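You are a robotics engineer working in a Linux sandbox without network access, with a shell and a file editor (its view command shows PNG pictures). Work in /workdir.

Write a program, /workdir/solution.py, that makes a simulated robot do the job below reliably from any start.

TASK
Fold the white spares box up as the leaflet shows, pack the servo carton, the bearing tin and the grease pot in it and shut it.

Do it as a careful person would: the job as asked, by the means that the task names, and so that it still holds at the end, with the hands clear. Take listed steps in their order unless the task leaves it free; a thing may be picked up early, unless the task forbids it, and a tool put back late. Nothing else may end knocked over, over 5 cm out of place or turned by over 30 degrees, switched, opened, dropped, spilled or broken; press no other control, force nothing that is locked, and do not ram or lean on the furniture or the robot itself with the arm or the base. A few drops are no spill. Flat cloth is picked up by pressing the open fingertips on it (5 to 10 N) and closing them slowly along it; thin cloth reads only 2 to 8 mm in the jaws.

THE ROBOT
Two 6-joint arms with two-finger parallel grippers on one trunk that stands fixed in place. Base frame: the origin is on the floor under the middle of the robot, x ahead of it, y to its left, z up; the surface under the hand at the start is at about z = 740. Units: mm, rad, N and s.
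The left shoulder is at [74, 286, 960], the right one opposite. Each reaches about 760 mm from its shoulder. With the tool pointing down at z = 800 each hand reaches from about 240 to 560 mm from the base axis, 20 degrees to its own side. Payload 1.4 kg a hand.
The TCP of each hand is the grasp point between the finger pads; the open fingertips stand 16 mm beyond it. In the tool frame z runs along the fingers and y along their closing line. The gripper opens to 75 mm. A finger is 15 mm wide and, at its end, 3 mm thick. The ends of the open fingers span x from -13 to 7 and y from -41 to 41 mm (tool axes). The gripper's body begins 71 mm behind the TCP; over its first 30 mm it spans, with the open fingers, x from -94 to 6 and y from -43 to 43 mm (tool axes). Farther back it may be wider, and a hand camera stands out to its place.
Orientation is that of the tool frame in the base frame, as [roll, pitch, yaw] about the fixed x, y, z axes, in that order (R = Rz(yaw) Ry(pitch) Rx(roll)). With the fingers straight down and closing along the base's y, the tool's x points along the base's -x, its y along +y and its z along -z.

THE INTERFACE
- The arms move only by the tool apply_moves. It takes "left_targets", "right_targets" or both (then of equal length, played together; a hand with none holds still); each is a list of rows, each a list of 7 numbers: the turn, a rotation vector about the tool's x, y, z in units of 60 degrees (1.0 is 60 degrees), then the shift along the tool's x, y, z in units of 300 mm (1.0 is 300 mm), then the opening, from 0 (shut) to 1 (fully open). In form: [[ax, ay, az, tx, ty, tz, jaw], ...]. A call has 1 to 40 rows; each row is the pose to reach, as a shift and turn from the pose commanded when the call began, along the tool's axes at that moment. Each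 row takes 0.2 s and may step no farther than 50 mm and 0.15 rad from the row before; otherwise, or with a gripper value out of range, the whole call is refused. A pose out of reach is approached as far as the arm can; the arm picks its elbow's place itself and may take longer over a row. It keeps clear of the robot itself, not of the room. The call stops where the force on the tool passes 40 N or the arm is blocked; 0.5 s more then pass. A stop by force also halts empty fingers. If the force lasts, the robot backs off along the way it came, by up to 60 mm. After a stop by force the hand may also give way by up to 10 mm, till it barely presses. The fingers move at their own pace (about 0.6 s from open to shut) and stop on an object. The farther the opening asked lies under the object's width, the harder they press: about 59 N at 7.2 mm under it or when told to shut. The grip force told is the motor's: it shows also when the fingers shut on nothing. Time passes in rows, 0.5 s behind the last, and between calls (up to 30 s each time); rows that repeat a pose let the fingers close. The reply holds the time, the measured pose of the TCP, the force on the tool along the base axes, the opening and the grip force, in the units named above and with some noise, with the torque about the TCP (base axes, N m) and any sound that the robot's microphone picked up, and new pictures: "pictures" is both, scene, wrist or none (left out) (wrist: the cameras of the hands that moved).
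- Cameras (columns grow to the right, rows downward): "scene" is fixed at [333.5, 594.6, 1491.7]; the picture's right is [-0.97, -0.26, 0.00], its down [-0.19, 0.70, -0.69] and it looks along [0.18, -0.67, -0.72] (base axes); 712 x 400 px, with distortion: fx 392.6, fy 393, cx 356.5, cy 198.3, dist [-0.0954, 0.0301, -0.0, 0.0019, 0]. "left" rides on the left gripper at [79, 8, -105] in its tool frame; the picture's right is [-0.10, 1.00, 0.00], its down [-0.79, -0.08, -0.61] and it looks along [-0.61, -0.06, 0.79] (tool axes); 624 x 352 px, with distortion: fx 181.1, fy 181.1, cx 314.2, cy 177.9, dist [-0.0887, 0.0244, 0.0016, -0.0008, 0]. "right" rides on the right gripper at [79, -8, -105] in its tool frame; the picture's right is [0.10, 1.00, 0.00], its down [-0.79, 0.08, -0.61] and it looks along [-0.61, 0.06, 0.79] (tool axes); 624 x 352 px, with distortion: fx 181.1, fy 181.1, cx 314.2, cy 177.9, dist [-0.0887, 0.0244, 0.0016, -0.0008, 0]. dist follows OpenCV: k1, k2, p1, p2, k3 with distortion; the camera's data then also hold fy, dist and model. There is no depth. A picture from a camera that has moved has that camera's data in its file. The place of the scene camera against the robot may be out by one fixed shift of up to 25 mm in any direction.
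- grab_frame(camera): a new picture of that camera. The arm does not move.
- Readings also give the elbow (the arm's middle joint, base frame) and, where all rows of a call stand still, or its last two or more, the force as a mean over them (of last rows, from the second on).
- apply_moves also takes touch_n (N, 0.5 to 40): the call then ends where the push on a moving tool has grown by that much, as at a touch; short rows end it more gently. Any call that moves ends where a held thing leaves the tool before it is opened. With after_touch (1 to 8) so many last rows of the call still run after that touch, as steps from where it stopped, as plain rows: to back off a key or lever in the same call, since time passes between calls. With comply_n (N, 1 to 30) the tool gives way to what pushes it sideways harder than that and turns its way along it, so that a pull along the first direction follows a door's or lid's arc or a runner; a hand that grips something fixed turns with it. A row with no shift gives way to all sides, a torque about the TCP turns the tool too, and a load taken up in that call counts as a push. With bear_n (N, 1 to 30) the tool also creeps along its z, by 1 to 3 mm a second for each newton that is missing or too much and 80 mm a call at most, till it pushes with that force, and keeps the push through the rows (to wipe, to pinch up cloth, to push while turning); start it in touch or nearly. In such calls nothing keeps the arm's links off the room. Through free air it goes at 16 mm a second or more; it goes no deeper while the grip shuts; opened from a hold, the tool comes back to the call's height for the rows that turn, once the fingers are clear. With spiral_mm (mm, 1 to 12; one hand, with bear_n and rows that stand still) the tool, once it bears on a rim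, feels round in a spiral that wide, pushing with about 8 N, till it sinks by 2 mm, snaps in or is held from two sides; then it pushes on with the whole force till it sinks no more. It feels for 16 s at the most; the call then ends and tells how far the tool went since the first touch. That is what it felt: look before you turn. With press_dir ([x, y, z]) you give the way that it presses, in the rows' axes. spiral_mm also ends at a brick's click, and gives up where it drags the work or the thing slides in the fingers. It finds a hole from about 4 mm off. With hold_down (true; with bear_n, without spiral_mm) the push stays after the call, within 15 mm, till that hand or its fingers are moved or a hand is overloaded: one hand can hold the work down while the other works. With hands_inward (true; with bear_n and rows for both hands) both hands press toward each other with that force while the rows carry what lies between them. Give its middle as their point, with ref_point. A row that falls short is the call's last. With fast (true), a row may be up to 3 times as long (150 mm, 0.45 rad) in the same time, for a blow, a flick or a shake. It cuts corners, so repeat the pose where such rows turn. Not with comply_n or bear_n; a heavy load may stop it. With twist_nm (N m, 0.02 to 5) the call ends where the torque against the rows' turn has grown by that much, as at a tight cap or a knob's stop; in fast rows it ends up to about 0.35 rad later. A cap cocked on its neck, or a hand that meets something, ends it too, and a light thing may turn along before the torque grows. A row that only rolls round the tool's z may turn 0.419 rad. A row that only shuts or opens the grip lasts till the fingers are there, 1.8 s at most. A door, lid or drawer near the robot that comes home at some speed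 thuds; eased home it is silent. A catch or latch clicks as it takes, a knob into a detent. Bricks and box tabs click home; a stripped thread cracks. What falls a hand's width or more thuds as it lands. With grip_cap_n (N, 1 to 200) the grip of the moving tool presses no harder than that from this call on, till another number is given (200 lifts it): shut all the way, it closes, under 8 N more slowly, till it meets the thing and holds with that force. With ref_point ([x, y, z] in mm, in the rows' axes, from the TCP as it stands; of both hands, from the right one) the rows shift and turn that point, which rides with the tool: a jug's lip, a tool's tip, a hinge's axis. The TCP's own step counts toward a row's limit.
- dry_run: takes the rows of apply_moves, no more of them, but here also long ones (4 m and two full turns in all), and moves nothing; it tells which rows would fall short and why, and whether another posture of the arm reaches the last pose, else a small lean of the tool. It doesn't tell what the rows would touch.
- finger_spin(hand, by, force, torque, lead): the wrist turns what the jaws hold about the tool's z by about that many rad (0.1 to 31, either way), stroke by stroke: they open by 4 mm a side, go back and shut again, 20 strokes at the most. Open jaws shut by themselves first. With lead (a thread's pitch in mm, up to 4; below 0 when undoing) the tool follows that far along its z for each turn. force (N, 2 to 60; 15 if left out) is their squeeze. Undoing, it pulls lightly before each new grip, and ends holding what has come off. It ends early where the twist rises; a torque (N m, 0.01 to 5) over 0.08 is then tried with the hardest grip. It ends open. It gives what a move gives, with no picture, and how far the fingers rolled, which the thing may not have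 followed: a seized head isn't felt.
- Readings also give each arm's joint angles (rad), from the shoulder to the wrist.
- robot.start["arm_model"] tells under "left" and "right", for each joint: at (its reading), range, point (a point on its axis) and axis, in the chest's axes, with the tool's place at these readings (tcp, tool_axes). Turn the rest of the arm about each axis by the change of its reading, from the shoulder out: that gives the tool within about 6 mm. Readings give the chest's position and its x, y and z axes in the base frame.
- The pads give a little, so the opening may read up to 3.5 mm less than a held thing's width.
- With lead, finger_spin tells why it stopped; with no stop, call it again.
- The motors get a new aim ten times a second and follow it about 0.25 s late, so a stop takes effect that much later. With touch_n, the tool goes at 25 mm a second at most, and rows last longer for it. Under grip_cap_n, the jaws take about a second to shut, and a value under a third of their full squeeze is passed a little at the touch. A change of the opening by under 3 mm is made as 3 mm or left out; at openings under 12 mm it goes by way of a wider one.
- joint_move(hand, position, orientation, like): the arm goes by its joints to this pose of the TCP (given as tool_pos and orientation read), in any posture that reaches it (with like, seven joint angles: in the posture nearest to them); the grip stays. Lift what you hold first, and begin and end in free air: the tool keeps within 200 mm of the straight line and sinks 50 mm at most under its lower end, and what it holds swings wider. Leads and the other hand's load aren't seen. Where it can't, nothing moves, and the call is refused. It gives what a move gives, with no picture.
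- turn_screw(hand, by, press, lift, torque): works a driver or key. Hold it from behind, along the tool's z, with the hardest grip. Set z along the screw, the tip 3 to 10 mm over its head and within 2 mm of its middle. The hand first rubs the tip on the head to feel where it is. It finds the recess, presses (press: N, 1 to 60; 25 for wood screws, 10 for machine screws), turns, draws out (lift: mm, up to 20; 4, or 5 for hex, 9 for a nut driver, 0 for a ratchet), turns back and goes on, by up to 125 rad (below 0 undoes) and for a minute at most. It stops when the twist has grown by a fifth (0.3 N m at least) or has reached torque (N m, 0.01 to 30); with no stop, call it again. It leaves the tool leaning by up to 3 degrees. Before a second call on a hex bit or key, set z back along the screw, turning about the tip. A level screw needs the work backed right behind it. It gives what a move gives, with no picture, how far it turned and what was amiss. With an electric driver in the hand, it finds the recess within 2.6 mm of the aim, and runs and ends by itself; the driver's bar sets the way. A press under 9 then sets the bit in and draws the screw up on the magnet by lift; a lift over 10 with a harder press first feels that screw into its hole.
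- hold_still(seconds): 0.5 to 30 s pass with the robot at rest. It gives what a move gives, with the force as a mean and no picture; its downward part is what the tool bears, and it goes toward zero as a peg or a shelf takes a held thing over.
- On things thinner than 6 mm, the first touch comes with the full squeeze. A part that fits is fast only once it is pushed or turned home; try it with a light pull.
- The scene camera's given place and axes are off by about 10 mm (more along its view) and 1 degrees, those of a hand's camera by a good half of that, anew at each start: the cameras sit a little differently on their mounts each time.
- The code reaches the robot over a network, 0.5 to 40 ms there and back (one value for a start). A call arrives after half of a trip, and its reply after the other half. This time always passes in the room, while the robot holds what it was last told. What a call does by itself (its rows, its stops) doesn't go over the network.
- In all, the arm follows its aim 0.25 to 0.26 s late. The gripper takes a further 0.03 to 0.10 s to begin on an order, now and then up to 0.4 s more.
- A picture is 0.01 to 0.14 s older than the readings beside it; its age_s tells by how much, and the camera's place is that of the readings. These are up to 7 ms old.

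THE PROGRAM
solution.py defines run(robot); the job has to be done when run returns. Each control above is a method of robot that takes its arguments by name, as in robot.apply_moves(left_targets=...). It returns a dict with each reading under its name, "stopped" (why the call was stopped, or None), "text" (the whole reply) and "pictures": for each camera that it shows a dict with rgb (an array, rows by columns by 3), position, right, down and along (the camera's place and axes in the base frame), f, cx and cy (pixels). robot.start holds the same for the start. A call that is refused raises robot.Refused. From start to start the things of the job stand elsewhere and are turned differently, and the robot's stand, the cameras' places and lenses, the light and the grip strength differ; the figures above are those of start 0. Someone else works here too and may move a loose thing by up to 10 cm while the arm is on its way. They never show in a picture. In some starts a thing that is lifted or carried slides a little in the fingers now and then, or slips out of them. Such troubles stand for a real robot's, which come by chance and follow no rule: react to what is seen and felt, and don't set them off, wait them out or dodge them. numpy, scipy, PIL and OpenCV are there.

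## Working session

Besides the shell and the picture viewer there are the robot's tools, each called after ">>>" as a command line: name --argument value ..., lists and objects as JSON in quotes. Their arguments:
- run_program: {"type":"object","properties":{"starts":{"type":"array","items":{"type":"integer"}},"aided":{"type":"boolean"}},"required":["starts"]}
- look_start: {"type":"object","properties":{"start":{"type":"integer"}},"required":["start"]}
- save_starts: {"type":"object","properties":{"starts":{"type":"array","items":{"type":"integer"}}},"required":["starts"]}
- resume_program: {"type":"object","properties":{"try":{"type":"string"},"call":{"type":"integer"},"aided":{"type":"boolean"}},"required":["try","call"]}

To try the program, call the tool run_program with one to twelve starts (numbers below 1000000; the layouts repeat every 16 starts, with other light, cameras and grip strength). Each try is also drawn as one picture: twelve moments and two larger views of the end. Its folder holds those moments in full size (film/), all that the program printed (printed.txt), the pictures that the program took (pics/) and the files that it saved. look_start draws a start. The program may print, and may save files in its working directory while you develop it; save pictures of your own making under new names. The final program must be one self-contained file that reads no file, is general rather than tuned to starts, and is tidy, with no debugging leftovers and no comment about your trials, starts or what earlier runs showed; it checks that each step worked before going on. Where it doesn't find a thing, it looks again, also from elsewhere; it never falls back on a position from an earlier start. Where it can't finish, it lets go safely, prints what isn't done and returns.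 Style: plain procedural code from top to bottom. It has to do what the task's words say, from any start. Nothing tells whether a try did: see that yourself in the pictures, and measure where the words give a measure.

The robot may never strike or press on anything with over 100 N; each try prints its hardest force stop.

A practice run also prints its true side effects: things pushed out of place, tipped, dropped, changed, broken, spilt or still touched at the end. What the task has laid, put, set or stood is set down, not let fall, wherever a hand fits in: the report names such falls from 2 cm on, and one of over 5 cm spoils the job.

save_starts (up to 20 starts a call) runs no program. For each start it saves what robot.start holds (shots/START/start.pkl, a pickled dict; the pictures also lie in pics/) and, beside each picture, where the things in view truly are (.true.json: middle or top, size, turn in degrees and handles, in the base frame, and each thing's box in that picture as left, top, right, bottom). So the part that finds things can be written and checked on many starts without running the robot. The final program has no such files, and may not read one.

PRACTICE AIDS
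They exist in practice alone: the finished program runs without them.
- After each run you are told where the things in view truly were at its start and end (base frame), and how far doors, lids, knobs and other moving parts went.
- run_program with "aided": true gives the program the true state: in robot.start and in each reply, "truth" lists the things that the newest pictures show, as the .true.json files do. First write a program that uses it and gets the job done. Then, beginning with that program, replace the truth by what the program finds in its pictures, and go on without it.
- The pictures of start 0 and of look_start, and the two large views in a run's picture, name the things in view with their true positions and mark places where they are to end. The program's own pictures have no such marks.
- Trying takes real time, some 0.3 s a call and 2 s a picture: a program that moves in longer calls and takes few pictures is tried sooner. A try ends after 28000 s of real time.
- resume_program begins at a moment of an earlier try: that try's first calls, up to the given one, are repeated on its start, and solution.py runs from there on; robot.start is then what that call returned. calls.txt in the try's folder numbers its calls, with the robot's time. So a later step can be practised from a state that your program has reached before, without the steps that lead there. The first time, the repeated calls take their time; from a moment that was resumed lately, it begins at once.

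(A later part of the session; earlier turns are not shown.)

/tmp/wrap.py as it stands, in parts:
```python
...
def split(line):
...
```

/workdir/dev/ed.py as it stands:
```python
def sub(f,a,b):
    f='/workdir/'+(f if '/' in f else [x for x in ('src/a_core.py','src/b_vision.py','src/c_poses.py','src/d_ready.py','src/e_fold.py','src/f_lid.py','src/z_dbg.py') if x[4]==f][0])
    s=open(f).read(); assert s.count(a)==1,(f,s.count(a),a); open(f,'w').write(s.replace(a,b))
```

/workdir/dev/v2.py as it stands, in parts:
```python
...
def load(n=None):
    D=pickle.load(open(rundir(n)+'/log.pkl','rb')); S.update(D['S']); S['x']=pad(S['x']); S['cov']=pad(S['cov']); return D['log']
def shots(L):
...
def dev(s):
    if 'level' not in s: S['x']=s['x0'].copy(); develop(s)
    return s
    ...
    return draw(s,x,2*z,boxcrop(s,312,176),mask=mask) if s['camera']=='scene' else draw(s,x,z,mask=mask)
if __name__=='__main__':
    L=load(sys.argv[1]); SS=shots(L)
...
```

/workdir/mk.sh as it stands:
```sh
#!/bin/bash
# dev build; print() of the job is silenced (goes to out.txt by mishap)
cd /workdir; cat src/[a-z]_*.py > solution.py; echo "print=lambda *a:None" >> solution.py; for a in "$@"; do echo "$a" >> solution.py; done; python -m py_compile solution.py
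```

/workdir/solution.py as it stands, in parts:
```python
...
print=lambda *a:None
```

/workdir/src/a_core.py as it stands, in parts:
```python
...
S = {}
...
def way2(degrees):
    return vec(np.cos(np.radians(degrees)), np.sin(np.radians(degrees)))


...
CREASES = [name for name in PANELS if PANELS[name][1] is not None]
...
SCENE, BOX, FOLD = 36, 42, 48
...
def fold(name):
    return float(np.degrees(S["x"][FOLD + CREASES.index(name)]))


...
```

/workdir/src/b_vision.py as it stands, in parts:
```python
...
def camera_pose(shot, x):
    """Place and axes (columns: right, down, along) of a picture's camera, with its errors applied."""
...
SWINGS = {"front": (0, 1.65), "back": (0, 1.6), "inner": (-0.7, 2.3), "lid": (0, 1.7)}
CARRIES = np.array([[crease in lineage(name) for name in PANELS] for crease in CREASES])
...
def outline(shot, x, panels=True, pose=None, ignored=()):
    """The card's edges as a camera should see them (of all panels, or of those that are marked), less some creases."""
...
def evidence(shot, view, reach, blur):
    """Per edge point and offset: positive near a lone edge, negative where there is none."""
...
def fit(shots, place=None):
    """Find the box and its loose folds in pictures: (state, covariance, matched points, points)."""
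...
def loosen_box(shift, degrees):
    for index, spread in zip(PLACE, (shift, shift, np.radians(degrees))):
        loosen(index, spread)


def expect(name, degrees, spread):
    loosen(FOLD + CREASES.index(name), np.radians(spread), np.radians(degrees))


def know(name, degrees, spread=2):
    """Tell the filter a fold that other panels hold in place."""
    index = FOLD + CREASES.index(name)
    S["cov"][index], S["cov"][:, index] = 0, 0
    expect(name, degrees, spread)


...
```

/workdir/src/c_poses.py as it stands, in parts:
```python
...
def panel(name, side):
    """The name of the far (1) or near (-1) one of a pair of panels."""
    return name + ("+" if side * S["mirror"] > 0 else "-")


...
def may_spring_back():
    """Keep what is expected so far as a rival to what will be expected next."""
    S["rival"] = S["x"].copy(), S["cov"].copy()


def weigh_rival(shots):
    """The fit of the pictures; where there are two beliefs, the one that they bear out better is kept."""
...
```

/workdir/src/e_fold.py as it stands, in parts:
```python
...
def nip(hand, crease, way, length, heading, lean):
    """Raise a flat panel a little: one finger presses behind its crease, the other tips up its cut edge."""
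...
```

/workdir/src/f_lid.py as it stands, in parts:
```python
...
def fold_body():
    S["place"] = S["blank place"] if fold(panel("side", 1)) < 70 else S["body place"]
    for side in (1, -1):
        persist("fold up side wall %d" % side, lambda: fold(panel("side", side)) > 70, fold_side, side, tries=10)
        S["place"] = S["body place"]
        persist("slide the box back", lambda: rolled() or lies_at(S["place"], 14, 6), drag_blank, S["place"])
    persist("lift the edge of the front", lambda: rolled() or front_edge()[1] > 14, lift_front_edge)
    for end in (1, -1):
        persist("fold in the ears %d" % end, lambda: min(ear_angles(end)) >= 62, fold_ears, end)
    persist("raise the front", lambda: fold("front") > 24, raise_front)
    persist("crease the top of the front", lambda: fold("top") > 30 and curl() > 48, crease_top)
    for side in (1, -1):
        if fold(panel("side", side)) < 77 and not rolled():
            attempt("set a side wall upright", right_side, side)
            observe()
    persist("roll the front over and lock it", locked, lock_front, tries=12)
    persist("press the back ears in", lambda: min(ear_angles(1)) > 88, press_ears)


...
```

```bash
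cd /workdir/dev; python v2.py 74_start67 | tr '|' '\n' | cut -c1-200; sed -n '60,90p' v2.py
```

```text
 find: 0s 1l 2r 3l 4r 5l 6r 7l 8r 
 clear: 9r 10r 11r 12r 13r 14r 
 drag: 15l 16r 17l 18r 19l 20r 21l 22l 23l 24l 25r 26r 27r 28r 29l 30r 
 fold up side wall 1: 31l 32r 33l 34r 
 slide the box back: 35l 36r 
 fold up side wall -1: 37l 38r 39l 40r 41l 42r 43l 44r 45l 46r 47l 48r 49l 50r 51l 52r 53l 54r 55l 56r 57l 58r 59l 60r 61l 62r 63l 64r 65l 66r 67l 68r 69l 70r 71l 72r 73l 74r 75l 76r 77l 78r 79l 80r 
 exc: 81l 82r 83s 
    if len(sys.argv)==2:
        t=None
        for s in SS: print(('| %s: '%s['tag'] if s['tag']!=t else '')+'%d%s'%(s['k'],s['camera'][0]),end=' '); t=s['tag']
        print(); sys.exit()
    sel=[s for part in sys.argv[2].split(',') for s in (eval('SS[%s]'%part) if ':' in part else [SS[int(part)]])]
    opt=sys.argv[3] if len(sys.argv)>3 else ''
    if 's' in opt: sel=[s for s in sel if s['camera']=='scene']
    if 'w' in opt: sel=[s for s in sel if s['camera']!='scene']
    z=1.5 if 'b' in opt else .75
    sheet([pic(s,(s['x1'] if s['x1'] is not None else s['x0']) if 'o' in opt else None,z,'m' in opt) for s in sel],min(len(sel),2 if 'b' in opt else 3))
```

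```bash
cd /workdir/dev; python v2.py 74_start67 37,38,39,40 ob; cat > /tmp/t.py <<'E'
exec(open('/workdir/dev/v2.py').read().split("if __name__")[0])
L=load('74_start67'); SS=shots(L)
for k in (37,39):
    sh=[dev(SS[k]),dev(SS[k+1])]; S['x'],S['cov']=SS[k]['x0'].copy(),SS[k]['cov0'].copy(); loosen_box(3,1.5)
    i=CREASES.index('side+'); print('prior',np.degrees(S['x'][FOLD+i]),np.degrees(np.sqrt(S['cov'][FOLD+i,FOLD+i])))
    f=fit(sh); x=f[0].copy(); print(np.degrees(x[FOLD+i]),f[2:])
    out=[]
    for a in range(-4,40,2):
        x[FOLD+i]=np.radians(a)
        out.append((a,*[int(evidence(s,outline(s,x,CARRIES[i],camera_pose(s,x),np.array([i])),0,1.3).sum()) for s in sh],*[len(outline(s,x,CARRIES[i],camera_pose(s,x),np.array([i]))['pixels']) for s in sh]))
    print(out)
print(SWINGS)
E
python /tmp/t.py
```

```text
prior 17.0 15.000810065645796
17.532308113898495 (568, 661)
[(-4, 36, 36, 79, 79), (-2, 36, 34, 79, 79), (0, 32, 30, 79, 79), (2, 31, 28, 79, 79), (4, 28, 24, 79, 79), (6, 25, 22, 79, 79), (8, 24, 23, 79, 79), (10, 26, 24, 79, 79), (12, 26, 23, 79, 79), (14, 27, 27, 79, 79), (16, 30, 27, 79, 79), (18, 30, 27, 79, 79), (20, 27, 24, 79, 79), (22, 22, 18, 79, 79), (24, 14, 9, 79, 79), (26, 8, 2, 79, 79), (28, 2, -1, 79, 79), (30, 1, -3, 79, 79), (32, 0, -3, 79, 79), (34, 1, -2, 79, 79), (36, 2, -2, 79, 79), (38, 4, 0, 79, 79)]
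prior 88.4 30.01235743266677
16.221158063343342 (588, 658)
[(-4, 34, 31, 79, 79), (-2, 34, 30, 79, 79), (0, 36, 29, 79, 79), (2, 35, 27, 79, 79), (4, 33, 26, 79, 79), (6, 32, 26, 79, 79), (8, 32, 26, 79, 79), (10, 32, 27, 79, 79), (12, 34, 30, 79, 79), (14, 34, 31, 79, 79), (16, 35, 32, 79, 79), (18, 34, 29, 79, 79), (20, 31, 23, 79, 79), (22, 24, 16, 79, 79), (24, 15, 9, 79, 79), (26, 7, 2, 79, 79), (28, 2, 0, 79, 79), (30, 0, -1, 79, 79), (32, 0, -1, 79, 79), (34, 0, -1, 79, 79), (36, 1, 0, 79, 79), (38, 4, 1, 79, 79)]
{'front': (0, 1.65), 'back': (0, 1.6), 'inner': (-0.7, 2.3), 'lid': (0, 1.7)}
```

View /workdir/pics/a.png

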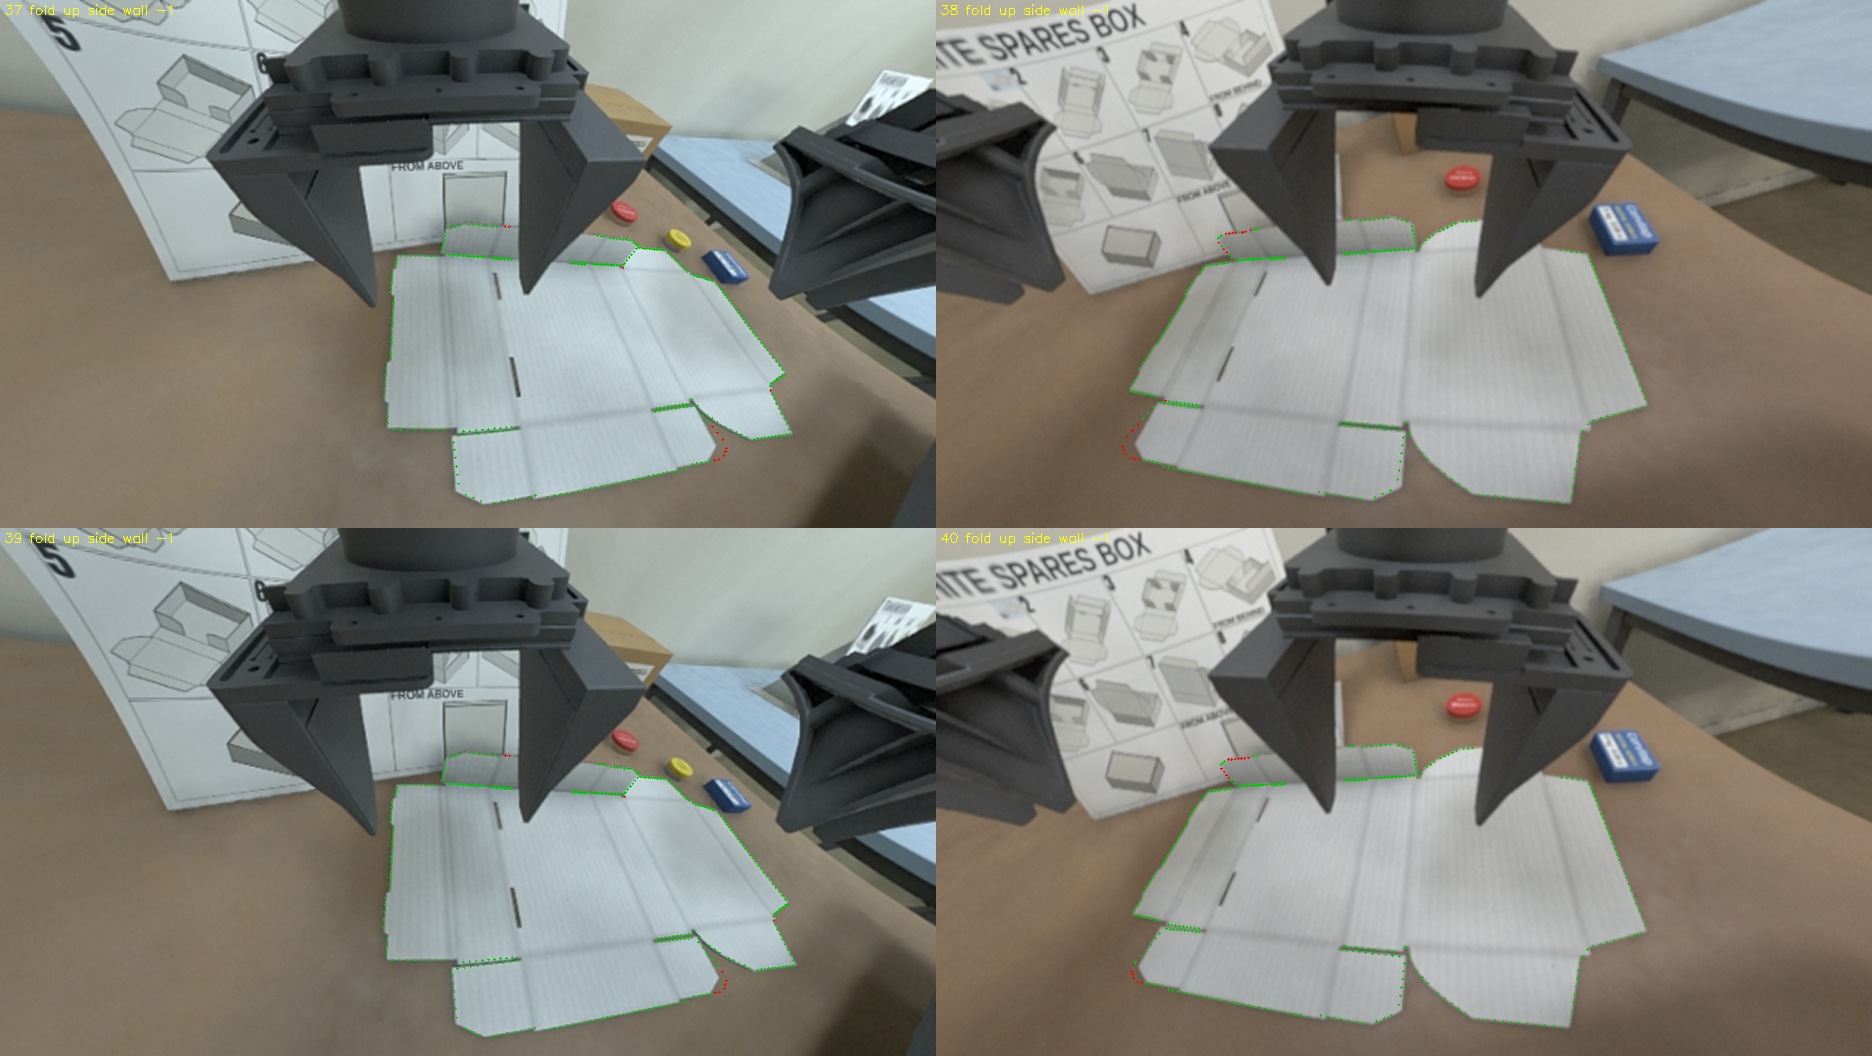

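```bash
cd /workdir/dev; cat > /tmp/e.py <<'E'
from ed import sub
sub('c','''def may_spring_back():
    """Keep what is expected so far as a rival to what will be expected next."""
    S["rival"] = S["x"].copy(), S["cov"].copy()
''','''def may_spring_back(*flat):
    """Keep what is expected so far, with these folds about flat, as a rival to what will be expected next."""
    now = S["x"].copy(), S["cov"].copy()
    for name in flat:
        know(name, 1, 3)
    S["rival"] = S["x"], S["cov"]
    S["x"], S["cov"] = now
''')
sub('e','''    away = np.clip((390 - S["x"][BOX]) / 2, 0, 16)
    if fold(name) < 13:
        expect(name, 17, 15)
        nip(hand, crease, way, 50.5, *((-90, (0, -10)) if side > 0 else (90 - away, (0, 15 + away / 2))))
''','''    away = np.clip((390 - S["x"][BOX]) / 2, 0, 14)
    may_spring_back(name)
    if fold(name) < 13:
        expect(name, 17, 15)
        heading, lean = (-90, 10) if side > 0 else (90 - away, 15)
        nip(hand, crease, way, 50.5, heading, lean * way2(heading))
''')
E
PYTHONPATH=. python /tmp/e.py
t(){ echo "-- $1"; SUB="$1" DA=$3 python dry2.py -1 496 160 $2 | grep -v "obs *[0-9]*s $" | cut -c1-330; }
t "xxx=>xxx" nip-1 0; t "xxx=>xxx" nip-1 3;  t "xxx=>xxx" nip-1 6; t "(90 - away, 15)=>(90 - away, 5)" nip-1 0;  t "(90 - away, 15)=>(90 - away, 25)" nip-1 0; t "(90 - away, 15)=>(90, 25)" nip-1 0; t "(90 - away, 15)=>(90, 35)" nip-1 0;  t "(90 - away, 15)=>(90, 35)" nip-1 6; t "(90 - away, 15)=>(83, 25)" nip-1 0; t "(90 - away, 15)=>(83, 25)" nip-1 4
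cat > /tmp/t.py <<'E'
exec(open('/workdir/dev/v2.py').read().split("if __name__")[0])
say=print
for run,tag in (('74_start67',-1),('74_start99',-1),('74_start83',-1),('74_start79',-1),('74_start75',-1),('74_start79',1),('73_start59',1),('73_start59',-1),('73_start60',1)):
    L=load(run); SS=shots(L); ks=[s['k'] for s in SS if s['tag']=='fold up side wall %d'%tag and s['camera']=='left'][:3]
    name=panel('side',tag)
    for k in ks:
        sh=[dev(SS[k]),dev(SS[k+1])]; S['x'],S['cov']=SS[k]['x0'].copy(),SS[k]['cov0'].copy(); may_spring_back(name)
        f=weigh_rival(sh); print(run,k,'true',SS[k+1]['ang'].get(name),'est %.1f'%np.degrees(f[0][FOLD+CREASES.index(name)]))
E
python /tmp/t.py
```

```text
-- xxx=>xxx
nip-1        16s beam=-2(C:lbox@nip:27<fold_side:95)
-- xxx=>xxx
nip-1        16s beam=1(C:lbox@nip:27<fold_side:95)
-- xxx=>xxx
nip-1        16s beam=3(C:lbox@nip:27<fold_side:95)
-- (90 - away, 15)=>(90 - away, 5)
nip-1        16s beam=5(C:lbox@nip:27<fold_side:95)
-- (90 - away, 15)=>(90 - away, 25)
nip-1        16s beam=-10(C:lbox@nip:27<fold_side:95)
-- (90 - away, 15)=>(90, 25)
nip-1        17s beam=-7(C:lbox@nip:27<fold_side:95)
-- (90 - away, 15)=>(90, 35)
nip-1        17s beam=0(C:lbox@nip:27<fold_side:95)
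-- (90 - away, 15)=>(90, 35)
nip-1        17s beam=7(C:lbox@nip:27<fold_side:95)
-- (90 - away, 15)=>(83, 25)
nip-1        16s beam=-6(C:lbox@nip:27<fold_side:95)
-- (90 - away, 15)=>(83, 25)
nip-1        16s beam=0(C:lbox@nip:27<fold_side:95)
  rivals [(568, 661), (605, 662)]
74_start67 37 true 0.1 est -3.8
  rivals [(588, 658), (606, 657)]
74_start67 39 true 0.1 est -4.5
  rivals [(592, 667), (611, 667)]
74_start67 41 true 0.1 est -4.5
  rivals [(581, 661), (602, 661)]
74_start99 29 true 0.1 est -3.8
  rivals [(589, 659), (608, 659)]
74_start99 31 true 0.1 est -4.6
  rivals [(590, 657), (608, 657)]
74_start99 33 true 0.0 est -4.8
  rivals [(605, 648), (607, 648)]
74_start83 44 true 0.1 est -4.1
  rivals [(609, 658), (614, 658)]
74_start83 46 true 0.0 est -4.5
  rivals [(610, 658), (611, 658)]
74_start83 48 true 0.1 est -3.9
  rivals [(617, 681), (616, 681)]
74_start79 36 true 14.0 est 17.9
  rivals [(593, 755), (507, 679)]
74_start79 38 true 82.5 est 83.5
  rivals [(586, 666), (585, 668)]
74_start75 36 true 14.8 est 17.8
  rivals [(602, 778), (459, 668)]
74_start75 38 true 83.5 est 84.1
  rivals [(579, 626), (577, 626)]
74_start79 30 true 15.9 est 13.8
  rivals [(619, 677), (528, 626)]
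74_start79 32 true 82.3 est 82.3
  rivals [(585, 621), (586, 621)]
73_start59 31 true 11.7 est 9.2
  rivals [(548, 589), (544, 589)]
73_start59 33 true 21.0 est 18.5
  rivals [(178, 192), (113, 198)]
73_start59 35 true 21.3 est 19.6
  rivals [(585, 667), (577, 667)]
73_start59 43 true 14.2 est 18.8
  rivals [(627, 782), (463, 669)]
73_start59 45 true 83.3 est 85.1
  rivals [(578, 615), (577, 615)]
73_start60 20 true 9.6 est 7.5
  rivals [(564, 603), (556, 604)]
73_start60 22 true 19.9 est 17.1
  rivals [(595, 656), (528, 616)]
73_start60 24 true 82.3 est 81.5
```

```bash
cd /workdir/dev; t(){ echo -n "-- $1 DA=$3: "; SUB="(90 - away, 15)=>$1" DA=$3 python dry2.py -1 496 160 $2 | grep -v "obs *[0-9]*s $" | cut -c1-330; }
for o in "(90, 15)" "(90, 0)" "(83, 15)" "(83, 5)" "(83, 0)" "(80, 5)" "(80, 0)" "(76, 0)" "(76, -8)" "(80, -8)"; do t "$o" nip-1 0; done
```

```text
-- (90, 15) DA=0: nip-1        16s beam=-9(C:lbox@nip:27<fold_side:95)
-- (90, 0) DA=0: nip-1        16s beam=-11(C:lbox@nip:27<fold_side:95)
-- (83, 15) DA=0: nip-1        16s beam=-3(C:lbox@nip:27<fold_side:95)
-- (83, 5) DA=0: nip-1        16s beam=-1(C:lbox@nip:27<fold_side:95)
-- (83, 0) DA=0: nip-1        16s beam=-1(C:lbox@nip:27<fold_side:95)
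-- (80, 5) DA=0: nip-1        16s beam=2(C:lbox@nip:27<fold_side:95)
-- (80, 0) DA=0: nip-1        16s joint=7(l4@nip:31<fold_side:95) beam=3(C:lbox@nip:27<fold_side:95)
-- (76, 0) DA=0: nip-1        16s joint=7(l4@nip:31<fold_side:95) beam=10(C:lbox@nip:27<fold_side:95)
-- (76, -8) DA=0: nip-1        16s beam=13(C:lbox@nip:27<fold_side:95) lean=-5(l@nip:31<fold_side:95)
-- (80, -8) DA=0: nip-1        16s joint=5(l4@nip:31<fold_side:95) beam=5(C:lbox@nip:27<fold_side:95) lean=-3(l@nip:31<fold_side:95)
```

```bash
cd /workdir/dev; cat > /tmp/e.py <<'E'
from ed import sub
sub('e','''    # Close to the chest, the hand is turned and leaned away from it.
    away = np.clip((390 - S["x"][BOX]) / 2, 0, 14)''','''    # Close to the chest, the hand is turned away from it.
    away = np.clip((388 - S["x"][BOX]) / 2, 0, 12)''')
sub('e','(90 - away, 15)','(90 - away, 15 - away)')
sub('e','(82 - 0.7 * away, (8, 12 + 0.7 * away))','(82 - away, (8, 12 + 0.7 * away))')
E
PYTHONPATH=. python /tmp/e.py; for cfg in "496 0 0" "496 -8 0" "496 0 4" "496 0 -4" "510 0 0" "520 0 0" "535 0 0" "560 -14 -5"; do set -- $cfg; echo "== $cfg"; DX=$2 DA=$3 python dry2.py -1 $1 160 nip-1 side-1 | grep -v "[0-9]s $" | sed 's/ [lr]:[a-z +-]*=[^)]*)//g' | cut -c1-230; done; cd ..; ./mk.sh
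```

```text
== 496 0 0
nip-1        16s beam=3(C:lbox@nip:27<fold_side:95)
side-1       28s beam=3(C:lbox@bend_over:58<fold_side:99)
== 496 -8 0
nip-1        16s beam=-1(C:lbox@nip:27<fold_side:95)
side-1       28s beam=-3(C:lbox@bend_over:58<fold_side:99)
== 496 0 4
nip-1        16s beam=3(C:lbox@nip:27<fold_side:95)
side-1       28s beam=12(C:lbox@bend_over:58<fold_side:99)
== 496 0 -4
nip-1        16s beam=2(C:lbox@nip:27<fold_side:95)
side-1       28s beam=-4(C:lbox@bend_over:58<fold_side:99)
== 510 0 0
nip-1        16s beam=5(C:lbox@nip:27<fold_side:95)
side-1       28s beam=12(C:lbox@bend_over:58<fold_side:99)
== 520 0 0
nip-1        16s beam=9(C:lbox@nip:27<fold_side:95)
side-1       29s beam=13(C:lbox@bend_over:58<fold_side:99)
== 535 0 0
nip-1        16s beam=17(C:lbox)
side-1       29s beam=20(C:lbox)
== 560 -14 -5
nip-1        16s beam=7(C:lbox@nip:27<fold_side:95)
side-1       29s beam=12(C:lbox@bend_over:58<fold_side:99)
```

>>> run_program --starts '[67,83,99,115]' --aided true

```text
start 67: the program ran to its end; ended at 1082 s after 667 calls; force stops 1, the hardest at 40 N; side effects: none; picture: runs/075_start67/film.png
truly, at the start (base frame, mm): white spares box middle [337.0, 188.0, 741.0], turned -174.0 degrees; servo carton middle [273.0, -190.0, 750.0], turned -175.0 degrees; white spares box inside top [337.0, 186.0, 743.0], turned -174.0 degrees; bearing tin middle [467.0, -204.0, 749.0], turned 70.0 degrees; grease pot middle [190.0, -85.0, 750.0], turned 11.0 degrees; white spares box left side middle [453.0, 201.0, 741.0], turned to 0.0 degrees (shut 90.0, open 0.0); white spares box back wall middle [348.0, 89.0, 741.0], turned to -0.0 degrees (shut 90.0, open 0.0); white spares box front wall middle [325.0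, 287.0, 741.0], turned to -0.0 degrees (shut 90.0, open 0.0); white spares box left back ear middle [464.0, 103.0, 741.0], turned to 0.0 degrees (shut 90.0, open 0.0); white spares box left front ear middle [442.0, 301.0, 741.0], turned to -0.0 degrees (shut 90.0, open 0.0); white spares box wall top middle [322.0, 316.0, 741.0], turned to -0.0 degrees (shut 90.0, open 0.0); white spares box lid flap middle [369.0, -94.0, 741.0], turned to 0.0 degrees (shut 90.0, open 0.0); white spares box right side middle [220.0, 175.0, 741.0], turned to 0.0 degrees (shut 90.0, open 0.0); white spares box inner wall middle [319.0, 344.0, 741.0], turned to -0.0 degrees (shut 90.0, open 0.0); leaflet middle [618.0, 115.0, 873.0], turned -91.0 degrees; white spares box right back ear middle [231.0, 76.0, 741.0], turned to 0.0 degrees (shut 90.0, open 0.0)
truly, at the end (base frame, mm): white spares box middle [494.0, -35.0, 741.0], turned -71.0 degrees; servo carton middle [525.0, -76.0, 753.0], turned -160.0 degrees; white spares box inside top [496.0, -35.0, 743.0], turned -71.0 degrees; bearing tin middle [499.0, 6.0, 752.0], turned 74.0 degrees; grease pot middle [471.0, -46.0, 753.0], turned 26.0 degrees; white spares box wall top middle [427.0, -59.0, 793.0], turned to 82.0 degrees (shut 90.0, open 0.0); white spares box right side middle [525.0, -122.0, 767.0], turned to 88.7 degrees (shut 90.0, open 0.0); white spares box left lid wing middle [546.0, 87.0, 856.0], turned to 52.6 degrees (shut 90.0, open 0.0); white spares box front wall middle [424.0, -60.0, 767.0], turned to 89.5 degrees (shut 90.0, open 0.0); white spares box inner wall middle [431.0, -58.0, 768.0], turned to 97.1 degrees (shut 90.0, open 0.0); white spares box left side middle [464.0, 52.0, 767.0], turned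 to 88.7 degrees (shut 90.0, open 0.0); white spares box right lid wing middle [611.0, -99.0, 856.0], turned to 52.7 degrees (shut 90.0, open 0.0); white spares box left back ear middle [538.0, 47.0, 768.0], turned to 95.4 degrees (shut 90.0, open 0.0); white spares box right back ear middle [580.0, -73.0, 768.0], turned to 95.8 degrees (shut 90.0, open 0.0); leaflet middle [662.0, 120.0, 873.0], turned -80.0 degrees; taped cardboard box middle [718.0, -320.0, 800.0], turned -93.0 degrees
truly, parts that move: white spares box left side turns from 90 (shut) to 0 (open) degrees: 0 at the start, 0 to 139.6 on the way, 88.7 at the end; white spares box back wall turns from 90 (shut) to 0 (open) degrees: -0 at the start, -0.1 to 85.9 on the way, 81.7 at the end; white spares box front wall turns from 90 (shut) to 0 (open) degrees: -0 at the start, -0.2 to 91.2 on the way, 89.5 at the end; white spares box left back ear turns from 90 (shut) to 0 (open) degrees: 0 at the start, -10.4 to 172 on the way, 95.4 at the end; white spares box left front ear turns from 90 (shut) to 0 (open) degrees: -0 at the start, -10.4 to 148.4 on the way, 89.6 at the end; white spares box wall top turns from 90 (shut) to 0 (open) degrees: -0 at the start, -0.1 to 98.5 on the way, 82 at the end; white spares box lid flap turns from 90 (shut) to 0 (open) degrees: 0 at the start, 0 to 170.6 on the way, 100.8 at the end; white spares box right side turns from 90 (shut) to 0 (open) degrees: 0 at the start, 0 to 142.3 on the way, 88.7 at the end

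start 83: the program ran to its end; ended at 1101 s after 682 calls; force stops 0; side effects: none; picture: runs/075_start83/film.png
truly, at the start (base frame, mm): white spares box middle [337.0, 188.0, 741.0], turned -174.0 degrees; servo carton middle [273.0, -190.0, 750.0], turned -175.0 degrees; white spares box inside top [337.0, 186.0, 743.0], turned -174.0 degrees; bearing tin middle [467.0, -204.0, 749.0], turned 70.0 degrees; grease pot middle [190.0, -85.0, 750.0], turned 11.0 degrees; white spares box back wall middle [348.0, 89.0, 741.0], turned to -0.0 degrees (shut 90.0, open 0.0); white spares box lid flap middle [369.0, -94.0, 741.0], turned to 0.0 degrees (shut 90.0, open 0.0); white spares box right back ear middle [231.0, 76.0, 741.0], turned to 0.0 degrees (shut 90.0, open 0.0); white spares box right side middle [220.0, 175.0, 741.0], turned to 0.0 degrees (shut 90.0, open 0.0); white spares box right lid wing middle [253.0, -20.0, 741.0], turned to 0.0 degrees (shut 90.0, open 0.0); white spares box lid middle [358.0, -5.0, 741.0], turned to 0.0 degrees (shut 90.0, open 0.0); white spares box left back ear middle [464.0, 103.0, 741.0], turned to 0.0 degrees (shut 90.0, open 0.0); white spares box left side middle [453.0, 201.0, 741.0], turned to 0.0 degrees (shut 90.0, open 0.0); white spares box front wall middle [325.0, 287.0, 741.0], turned to -0.0 degrees (shut 90.0, open 0.0); white spares box right front ear middle [209.0, 274.0, 741.0], turned to -0.0 degrees (shut 90.0, open 0.0); white spares box left lid wing middle [464.0, 4.0, 741.0], turned to 0.0 degrees (shut 90.0, open 0.0)
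truly, at the end (base frame, mm): white spares box left side middle [444.0, 104.0, 767.0], turned to 89.9 degrees (shut 90.0, open 0.0); white spares box right side middle [441.0, -79.0, 767.0], turned to 89.9 degrees (shut 90.0, open 0.0); white spares box wall top middle [372.0, 14.0, 793.0], turned to 82.7 degrees (shut 90.0, open 0.0); white spares box front wall middle [368.0, 14.0, 767.0], turned to 89.5 degrees (shut 90.0, open 0.0); white spares box inner wall middle [375.0, 14.0, 768.0], turned to 96.5 degrees (shut 90.0, open 0.0); white spares box lid middle [447.0, 13.0, 789.0], turned to 92.4 degrees (shut 90.0, open 0.0); leaflet middle [630.0, 114.0, 873.0], turned -91.0 degrees; taped cardboard box middle [711.0, -320.0, 800.0], turned -94.0 degrees; white spares box back wall middle [516.0, 11.0, 767.0], turned to 90.6 degrees (shut 90.0, open 0.0)
truly, parts that move: white spares box back wall turns from 90 (shut) to 0 (open) degrees: -0 at the start, -0.1 to 90.7 on the way, 90.6 at the end; white spares box lid flap turns from 90 (shut) to 0 (open) degrees: 0 at the start, 0 to 168.9 on the way, 100.3 at the end; white spares box right back ear turns from 90 (shut) to 0 (open) degrees: 0 at the start, -10.4 to 172 on the way, 96.3 at the end; white spares box right side turns from 90 (shut) to 0 (open) degrees: 0 at the start, 0 to 139.7 on the way, 89.9 at the end; white spares box right lid wing turns from 90 (shut) to 0 (open) degrees: 0 at the start, -0.7 to 91.1 on the way, 88 at the end; white spares box lid turns from 90 (shut) to 0 (open) degrees: 0 at the start, -0.2 to 92.4 on the way, 92.4 at the end; white spares box left back ear turns from 90 (shut) to 0 (open) degrees: 0 at the start, -8.4 to 172 on the way, 96.3 at the end; white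 spares box left side turns from 90 (shut) to 0 (open) degrees: 0 at the start, 0 to 138.7 on the way, 89.9 at the end

start 99: the program ran to its end; ended at 1115 s after 685 calls; force stops 0; side effects: none; picture: runs/075_start99/film.png
truly, at the start (base frame, mm): white spares box middle [337.0, 188.0, 741.0], turned -174.0 degrees; servo carton middle [273.0, -190.0, 750.0], turned -175.0 degrees; white spares box inside top [337.0, 186.0, 743.0], turned -174.0 degrees; bearing tin middle [467.0, -204.0, 749.0], turned 70.0 degrees; grease pot middle [190.0, -85.0, 750.0], turned 11.0 degrees; white spares box back wall middle [348.0, 89.0, 741.0], turned to -0.0 degrees (shut 90.0, open 0.0); white spares box lid flap middle [369.0, -94.0, 741.0], turned to 0.0 degrees (shut 90.0, open 0.0); white spares box right back ear middle [231.0, 76.0, 741.0], turned to 0.0 degrees (shut 90.0, open 0.0); white spares box right side middle [220.0, 175.0, 741.0], turned to 0.0 degrees (shut 90.0, open 0.0); white spares box right lid wing middle [253.0, -20.0, 741.0], turned to 0.0 degrees (shut 90.0, open 0.0); white spares box lid middle [358.0, -5.0, 741.0], turned to 0.0 degrees (shut 90.0, open 0.0); white spares box left back ear middle [464.0, 103.0, 741.0], turned to 0.0 degrees (shut 90.0, open 0.0); white spares box left side middle [453.0, 201.0, 741.0], turned to 0.0 degrees (shut 90.0, open 0.0); white spares box front wall middle [325.0, 287.0, 741.0], turned to -0.0 degrees (shut 90.0, open 0.0); white spares box right front ear middle [209.0, 274.0, 741.0], turned to -0.0 degrees (shut 90.0, open 0.0); white spares box left lid wing middle [464.0, 4.0, 741.0], turned to 0.0 degrees (shut 90.0, open 0.0)
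truly, at the end (base frame, mm): white spares box inside top [421.0, 10.0, 743.0], turned -90.0 degrees; white spares box left side middle [420.0, 102.0, 767.0], turned to 89.8 degrees (shut 90.0, open 0.0); white spares box right side middle [420.0, -82.0, 767.0], turned to 89.8 degrees (shut 90.0, open 0.0); white spares box wall top middle [349.0, 10.0, 793.0], turned to 82.1 degrees (shut 90.0, open 0.0); leaflet middle [618.0, 115.0, 873.0], turned -91.0 degrees; white spares box inner wall middle [353.0, 10.0, 768.0], turned to 97.0 degrees (shut 90.0, open 0.0); white spares box front wall middle [345.0, 10.0, 767.0], turned to 89.5 degrees (shut 90.0, open 0.0); white spares box lid middle [424.0, 10.0, 788.0], turned to 92.9 degrees (shut 90.0, open 0.0); taped cardboard box middle [710.0, -320.0, 800.0], turned -94.0 degrees; white spares box back wall middle [494.0, 10.0, 767.0], turned to 90.5 degrees (shut 90.0, open 0.0)
truly, parts that move: white spares box back wall turns from 90 (shut) to 0 (open) degrees: -0 at the start, -0.1 to 90.5 on the way, 90.5 at the end; white spares box lid flap turns from 90 (shut) to 0 (open) degrees: 0 at the start, 0 to 170.4 on the way, 103.5 at the end; white spares box right back ear turns from 90 (shut) to 0 (open) degrees: 0 at the start, -7.7 to 172 on the way, 91.3 at the end; white spares box right side turns from 90 (shut) to 0 (open) degrees: 0 at the start, 0 to 138.3 on the way, 89.8 at the end; white spares box right lid wing turns from 90 (shut) to 0 (open) degrees: 0 at the start, 0 to 96.1 on the way, 87.9 at the end; white spares box lid turns from 90 (shut) to 0 (open) degrees: 0 at the start, -0.2 to 92.9 on the way, 92.9 at the end; white spares box left back ear turns from 90 (shut) to 0 (open) degrees: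 0 at the start, -10.6 to 172 on the way, 91.3 at the end; white spares box left side turns from 90 (shut) to 0 (open) degrees: 0 at the start, 0 to 139.7 on the way, 89.8 at the end

start 115: the program ran to its end; ended at 1045 s after 642 calls; force stops 0; side effects: none; picture: runs/075_start115/film.png
truly, at the start (base frame, mm): white spares box middle [336.0, 188.0, 741.0], turned -173.0 degrees; servo carton middle [274.0, -190.0, 750.0], turned -175.0 degrees; white spares box inside top [337.0, 186.0, 743.0], turned -173.0 degrees; bearing tin middle [467.0, -204.0, 749.0], turned 70.0 degrees; grease pot middle [190.0, -85.0, 750.0], turned 11.0 degrees; white spares box lid flap middle [369.0, -94.0, 741.0], turned to 0.0 degrees (shut 90.0, open 0.0); white spares box right lid wing middle [253.0, -20.0, 741.0], turned to 0.0 degrees (shut 90.0, open 0.0); white spares box lid middle [358.0, -5.0, 741.0], turned to 0.0 degrees (shut 90.0, open 0.0); white spares box left lid wing middle [464.0, 4.0, 741.0], turned to 0.0 degrees (shut 90.0, open 0.0); white spares box right side middle [220.0, 175.0, 741.0], turned to 0.0 degrees (shut 90.0, open 0.0); white spares box back wall middle [348.0, 89.0, 741.0], turned to -0.0 degrees (shut 90.0, open 0.0); white spares box right back ear middle [231.0, 76.0, 741.0], turned to 0.0 degrees (shut 90.0, open 0.0); white spares box front wall middle [325.0, 287.0, 741.0], turned to -0.0 degrees (shut 90.0, open 0.0); white spares box right front ear middle [209.0, 274.0, 741.0], turned to -0.0 degrees (shut 90.0, open 0.0); white spares box wall top middle [322.0, 316.0, 741.0], turned to -0.0 degrees (shut 90.0, open 0.0); white spares box left side middle [453.0, 201.0, 741.0], turned to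 0.0 degrees (shut 90.0, open 0.0)
truly, at the end (base frame, mm): white spares box left side middle [453.0, 98.0, 767.0], turned to 90.0 degrees (shut 90.0, open 0.0); white spares box right side middle [453.0, -85.0, 767.0], turned to 90.0 degrees (shut 90.0, open 0.0); white spares box wall top middle [382.0, 6.0, 793.0], turned to 82.0 degrees (shut 90.0, open 0.0); white spares box front wall middle [378.0, 6.0, 767.0], turned to 89.5 degrees (shut 90.0, open 0.0); white spares box inner wall middle [386.0, 6.0, 768.0], turned to 97.1 degrees (shut 90.0, open 0.0); leaflet middle [632.0, 116.0, 873.0], turned -90.0 degrees; white spares box lid middle [457.0, 6.0, 789.0], turned to 92.5 degrees (shut 90.0, open 0.0); taped cardboard box middle [710.0, -320.0, 800.0], turned -94.0 degrees; white spares box back wall middle [527.0, 6.0, 767.0], turned to 90.7 degrees (shut 90.0, open 0.0)
truly, parts that move: white spares box lid flap turns from 90 (shut) to 0 (open) degrees: 0 at the start, 0 to 172 on the way, 101.4 at the end; white spares box right lid wing turns from 90 (shut) to 0 (open) degrees: 0 at the start, -0.2 to 95.5 on the way, 88 at the end; white spares box lid turns from 90 (shut) to 0 (open) degrees: 0 at the start, -0.7 to 92.5 on the way, 92.5 at the end; white spares box left lid wing turns from 90 (shut) to 0 (open) degrees: 0 at the start, 0 to 92.2 on the way, 88 at the end; white spares box right side turns from 90 (shut) to 0 (open) degrees: 0 at the start, 0 to 140.7 on the way, 90 at the end; white spares box back wall turns from 90 (shut) to 0 (open) degrees: -0 at the start, -0.1 to 90.8 on the way, 90.7 at the end; white spares box right back ear turns from 90 (shut) to 0 (open) degrees: 0 at the start, -12.7 to 172 on the way, 98.7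 at the end; white spares box front wall turns from 90 (shut) to 0 (open) degrees: -0 at the start, -0.3 to 90.5 on the way, 89.5 at the end
```

```bash
cd /workdir; ./s.py 75 | cut -c1-900; sed -n '/CK pack the parts/,$p' runs/075_start67/out.txt | cut -c1-230 | head -70
```

```text
== start67 read foldsidewall13 slidboxback foldsidewall-13 {T:row 9 left hand: force on tool passed its limit at 40 N fold_side, 1537, nip, 1469 } liftedgefron2 foldears1 foldears-1 raisfron creatopfron rollfronlock2 presbackears slidbox raisbackwall layliddown foldflap2 raislid turnbox2 packpart shutlid2 {T:left hand does not reach 338. 159. 817. work_on_lid, 2084, tuck_wings, 2046 ; t1076 423/995 err -1,-2,0 lid+63 W++36 W-+30 VIS! } minmatch 0.43 END wall 1874 clock 1082 B=81 BE+=95 flap=100 F=89 I=97 lid=33 T=82 W+=52
== start83 read foldsidewall12 slidboxback foldsidewall-14 slidboxback liftedgefron2 foldears1 foldears-1 raisfron creatopfron rollfronlock3 presbackears slidbox raisbackwall layliddown foldflap2 raislid turnbox2 packpart shutlid2 minmatch 0.50 END wall 1924 clock 1100 B=90 BE+=96 flap=100 F=89 I=96 lid=92 T=82 W+=88
== start99 read foldsidewall12 slidboxback foldsidewall-12 liftedgefron2 foldears1 foldears-1 raisfron creatopfron rollfronlock2 presbackears slidbox raisbackwall layliddown foldflap2 raislid turnbox2 packpart shutlid4 {T:left hand does not reach 340. 159. 817. work_on_lid, 2084, tuck_wings, 2046 ; t1005 765/1323 err -2,-2,-1 B-45 VIS! ; t1080 510/1019 err -1,-2,0 B+14 BE++6 BE-+7 VIS! } minmatch 0.50 END wall 1936 clock 1115 B=90 BE+=91 flap=103 F=89 I=97 lid=92 T=82 W+=87
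== start115 read foldsidewall13 slidboxback foldsidewall-12 liftedgefron2 foldears1 foldears-1 raisfron creatopfron rollfronlock2 presbackears slidbox raisbackwall {t720 698/1131 err -2,-1,0 lid-15 VIS! } layliddown foldflap2 raislid turnbox2 packpart shutlid2 minmatch 0.49 END wall 1791 clock 1044 B=90 BE+=98 flap=101 F=89 I=97 lid=92 T=82 W+=88
CK pack the parts 611
  hooked | box=366,8,-89,0 lid=15 W+=2
  pinched j2.0 -2,-5,-1 | lid=18
  slid 405,12,-2 | box=416,9,-90,0 lid=22 W+=0
  pinched j2.0 0,-2,-2 | B=86 box=417,9,-90,0
  twisted -4,-1,0 j2.2 3,1,1 j2.2 | box=417,11,-90,0 flap=102 W+=91 W-=91
  91,26 -2,-1,1 j2.2 1,2,2 j2.2 | flap=104 lid=24
  94,34 -3,1,1 j2.0 0,3,3 j2.2 | box=418,11,-90,0 lid=35
  95,41 -3,0,2 j2.2 0,3,4 j2.2 | box=417,11,-90,0 lid=43
  95,48 -3,1,2 j2.0 0,3,5 j2.2 | box=417,11,-89,0 lid=52
  94,55 -3,1,3 j2.0 -1,4,6 j2.2 | box=417,12,-90,0 lid=59
  92,62 -2,1,3 j2.2 -2,4,6 j2.2 | flap=106 lid=67
  open | box=419,14,-90,0 flap=100 W+=87 W-=87
TROUBLE the left hand does not reach [338. 159. 817.] [('work_on_lid', 2084), ('tuck_wings', 2046)] | 
  rivals [(501, 1012), (431, 1280)]
OBS t1044 501/1012 err -2,-3,0 B-5 T-6 W++5 | box=425,-8,-75,0 lid=51 W+=84 W-=84
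  150 5,17,32 | B=82 box=435,-2,-79,0 lid=57
  157 6,23,43 | box=438,-1,-80,0
  165 9,37,55 | box=450,4,-82,0 flap=105 W+=86
  171 10,41,62 | box=458,6,-82,0 lid=59 W-=86
  pressed -8,-65,23 | box=457,6,-82,0 flap=100
OBS t1076 423/995 err -1,-2,0 T-6 lid+63 W++36 W-+30 VIS! | BE+=96 box=494,-35,-71,0 lid=33 W+=53 W-=53
CK shut the lid 666
DONE | BE-=95
END wall 1874 cpu 81 clock 1082 B=81 BE+=95 BE-=95 flap=100 F=89 FE+=89 FE-=89 I=97 lid=33 S+=88 S-=88 T=82 W+=52 W-=52
```

```bash
cd /workdir; sed -n '/^def turn_box/,/^def push_lid/p' src/f_lid.py; sed -n '/CK pack the parts/,$p' runs/075_start83/out.txt | cut -c1-200 | head -30
```

```text
def turn_box():
    park(S["hands"][0])
    slide_box(S["shut place"], 50)
    S["stage"] = "turned" if lies_at(S["shut place"], 40, 10) else "turning"
    expect("back", fold("back"), 7)
    expect("lid", fold("lid"), 5)


def on_wing(side, back, lid, wing, jaw, away=0.0, force=(0, 0, 0), cross=0.0, aside=0.0):
    """Fingers astride a wing, from the flap's end or (with cross) more from its outer edge."""
    origin, axes = lid_frame(back, lid)
    out, along, (c, s) = vec(side * way2(wing)[0], 0, way2(wing)[1]), vec(0, 1, 0), way2(wing / 26 - 5 - cross)
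    up, across = c * along - s * out, c * out + s * along
    up = unit(up + 0.06 * (wing / 90) ** 2 * side * np.cross(along, out))
    tip = vec((87.2 + aside) * side, 107, 0) + 38 * out + away * up
    return placed(origin + axes @ tip, axes @ np.array([across, np.cross(-up, across), -up]).T, jaw, force)


def wings_in():
    return lid_slope() > 126 and min(fold("wing-"), fold("wing+")) > 75


def take_wing(side, folds, wing):
    """Shut a hand's fingers, which stand astride a wing, on it."""
    hand = S["hands"][side > 0]
    move({hand: [on_wing(side, *folds, wing, 0, 0, (0, -1.5 * (side < 0), 0))]}, step=8, rest=4, grip_cap_n=200)
    tsay("  pinched j%.1f %s" % (opening(hand), ints((hand_pose(hand)[0] - aimed_pose(hand)[0]) @ plan_frame()[1])))  #D
    if not 0.8 < opening(hand) < 8:
        raise Trouble("the fingers did not get a wing")


def lift_by_wing(rest, taken, wing):
    """Pull the lid upright by one wing: a flat one is hooked by its end, a bent one taken by its outer edge."""
    hand = S["hands"][0]

    def hook(share, gap, depth=15, pull=0.0):
        (origin, axes), (c, s) = lid_frame(*rest + share * (taken - rest)), way2(wing)
        edge = origin + axes @ vec(-87.2 - 35 * c, 119, 35 * s)
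        tip, tool, jaw, force = reachable(hand, at(*edge, wing, (0, 0), 66, (0, -pull, 0)))
        return tip + tool @ vec(0, S["mirror"] * (gap - jaw / 2), depth), tool, jaw, force

    if wing < 25:
        travel({hand: [raised(aimed_pose(hand), 190), hook(0, 14, -40)]})
        move({hand: [hook(0, 14), hook(0.1, 0, 17, 0.5), hook(0.4, 0, 15, 1), hook(0.7, 0, 14, 1.5)]}, step=12, rest=1)
        tsay("  hooked")  #D
        tip, tool, _, force = on_wing(-1, *taken, wing, 0, 0, (0, -1.5, 0))
        move({hand: [(tip + 7 * unit(force), tool, 18, force)]}, step=8)
    else:
        travel({hand: [on_wing(-1, *rest, wing, 45, 45, cross=45)]})
        move({hand: [on_wing(-1, *rest, wing, 45, -5, cross=45)]}, step=15)
        move({hand: [on_wing(-1, *rest, wing, 0, -5, cross=45)]}, rest=5, grip_cap_n=12)
        tsay("  nipped j%.1f" % opening(hand))  #D
        move({hand: [on_wing(-1, *rest + f * (taken - rest), wing, 0, -3, (0, -1.5 * f, 0), 45 * (1 - f))
                     for f in (0.25, 0.5, 0.75, 1)]}, step=10)
    take_wing(-1, taken, wing)


def tuck_wings():
    """Take a wing in each hand, turn them in together, and carry the lid down till they are between the side walls."""
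    hand, other = S["hands"]
    wing = {side: fold(panel("wing", side)) for side in (-1, 1)}
    sides, rest = {hand: -1, other: 1}, vec(fold("back"), fold("lid"))
    taken = rest + max(108 - rest.sum(), 0) * vec(0.8, 0.2)
    taken += max(84 - taken[0], 0) * vec(0.5, 0)

    def both(folds, angles, inward=0.0, down=0.0, jaw=0.0):
        return {h: [on_wing(side, *folds, max(wing[side], angle), jaw, 0,
                            (-side * inward * (angle / 90) ** 2, -0.4 * down, -down))
                    for angle in angles] for h, side in sides.items()}

    def lowered():
        for back, lid in ((91, 26), (94, 34), (95, 41), (95, 48), (94, 55), (92, 62)):
            move(both((back, max(lid, taken[1])), (92,), 2.5, 1.5), step=8, rest=1)
            tsay("  %d,%d %s" % (back, lid, " ".join("%s j%.1f" % (ints((hand_pose(h)[0] - aimed_pose(h)[0]) @ plan_frame()[1]), opening(h)) for h in S["hands"])))  #D
            if np.mean([hand_pose(h)[0][2] - aimed_pose(h)[0][2] for h in HANDS]) > 15:
                return False
        return True

    pinch_front(58, 5, -18)
    for name, spread in (("back", 20), ("lid", 20), ("wing-", 35), ("wing+", 35)):
        expect(name, fold(name), spread)
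    lift_by_wing(rest, taken, wing[-1])

    # The hands need room between the box and the robot's chest, so the box is pushed out first.
    before, shift = hand_pose(other)[0], vec(max(S["tuck depth"] - S["x"][BOX], 0), 0, 0)
    move({hand: [on_wing(-1, *taken, wing[-1], 0, 0, (0, -0.5, -2))], other: [(*aimed_pose(other)[:3], np.zeros(3))]})
    S["x"][BOX] += shift[0]
    move({hand: [on_wing(-1, *taken, wing[-1], 0, 0, (0, -0.5, -2))],
          other: [(aimed_pose(other)[0] + shift + UP, *aimed_pose(other)[1:3], 1.5 * unit(shift))]}, step=10, rest=1)
    S["x"][BOX:BOX + 2] += (hand_pose(other)[0] - before - shift)[:2]
    tsay("  slid %s" % ints(S["x"][PLACE]))  #D
    move({hand: [on_wing(-1, *taken, wing[-1], 0, 0, (0, -0.5, -2))]})
    let_go(other)
    travel({other: [at(150, -40, 150, 180, (0, 0), 40), on_wing(1, *taken, wing[1], 55, 50)]})
    move({other: [on_wing(1, *taken, wing[1], 55)]}, step=15)
    take_wing(1, taken, wing[1])

    loosen_box(8, 2)
    for name, degrees, spread in (("back", 43, 5), ("lid", 25, 12), ("wing-", 50, 12), ("wing+", 50, 12)):
        know(name, degrees, spread)
    may_spring_back()
    for name, degrees, spread in (("back", 85, 3), ("lid", 62, 12), ("wing-", 88, 2), ("wing+", 88, 2)):
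        know(name, degrees, spread)
    thickness = sum(map(opening, HANDS))
    for angles in ((0, 30, 60, 80, 95), (80, 70, 96), (80, 70, 97)):
        move(both(taken, angles, 3, 1), step=10, rest=2)
        tsay("  twisted %s" % " ".join("%s j%.1f" % (ints((hand_pose(h)[0] - aimed_pose(h)[0]) @ plan_frame()[1]), opening(h)) for h in S["hands"]))  #D
        # Jaws that are forced open tell that the inner fingers are caught on the flap's edges.
        if sum(map(opening, HANDS)) > thickness + 1.9 and angles[-1] < 97:
            continue
        if lowered():
            break
        move(both((94, max(taken[1], 30)), (90,)), step=10)
    move(both((92, 62), (90,)))

    # Only the outer fingers go aside, so far that wings which spring out again cannot catch between the jaws.
    move({h: [on_wing(side, 92, 62, 90, jaw, aside=jaw / 2 - 3) for jaw in (12, 24, 36, 48, 60)]
          for h, side in sides.items()}, rest=2)
    tsay("  open")  #D
    move({h: [on_wing(side, 92, 62, 90, 60, 24, aside=29), on_wing(side, 92, 62, 90, 60, 28, aside=58)]
          for h, side in sides.items()}, step=10)
    tsay("  off")  #D
    move({h: [raised(on_wing(side, 84, 45, 90, 60, 28, aside=66), 185)] for h, side in sides.items()})


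def push_lid():
CK pack the parts 633
  hooked | box=378,8,-90,0 lid=15 W+=2
  pinched j2.0 -2,-4,-2 | lid=18
  slid 426,12,-2 | box=438,7,-91,0 lid=20 W+=-1
  pinched j2.0 1,-1,0 | B=88 box=439,9,-91,0
  twisted -4,0,0 j2.2 1,2,2 j2.2 | box=440,10,-91,0 flap=101 W+=90 W-=92
  91,26 -2,0,0 j2.2 0,2,3 j2.2 | box=440,11,-91,0 lid=24
  94,34 -3,1,0 j2.2 0,3,3 j2.2 | flap=103 lid=36
  95,41 -3,1,1 j2.2 -1,3,5 j2.2 | lid=44
  95,48 -3,1,1 j2.2 -1,3,5 j2.2 | box=439,11,-91,0 lid=52
  94,55 -3,1,1 j2.2 -2,3,6 j2.2 | lid=59
  92,62 -2,1,2 j2.2 -2,4,7 j2.2 | lid=67
  open | box=442,13,-91,0 flap=99 W+=87 W-=87
  off | 
  rivals [(502, 998), (371, 1187)]
OBS t1067 502/998 err -2,-2,-1 T-6 | 
  157 0,3,-3 | B=86 box=443,13,-91,0 flap=104 lid=72
  165 0,2,-5 | B=88 lid=80
  171 0,-2,-6 | B=91 flap=99 lid=84
  pressed 0,-41,48 | lid=92 S+=90
OBS t1096 598/1039 err -3,-2,-1 T-6 | BE+=96 BE-=96
CK shut the lid 681
DONE | 
END wall 1924 cpu 84 clock 1100 B=90 BE+=96 BE-=96 flap=100 F=89 FE+=89 FE-=89 I=96 lid=92 S+=89 S-=89 T=82 W+=88 W-=88
```

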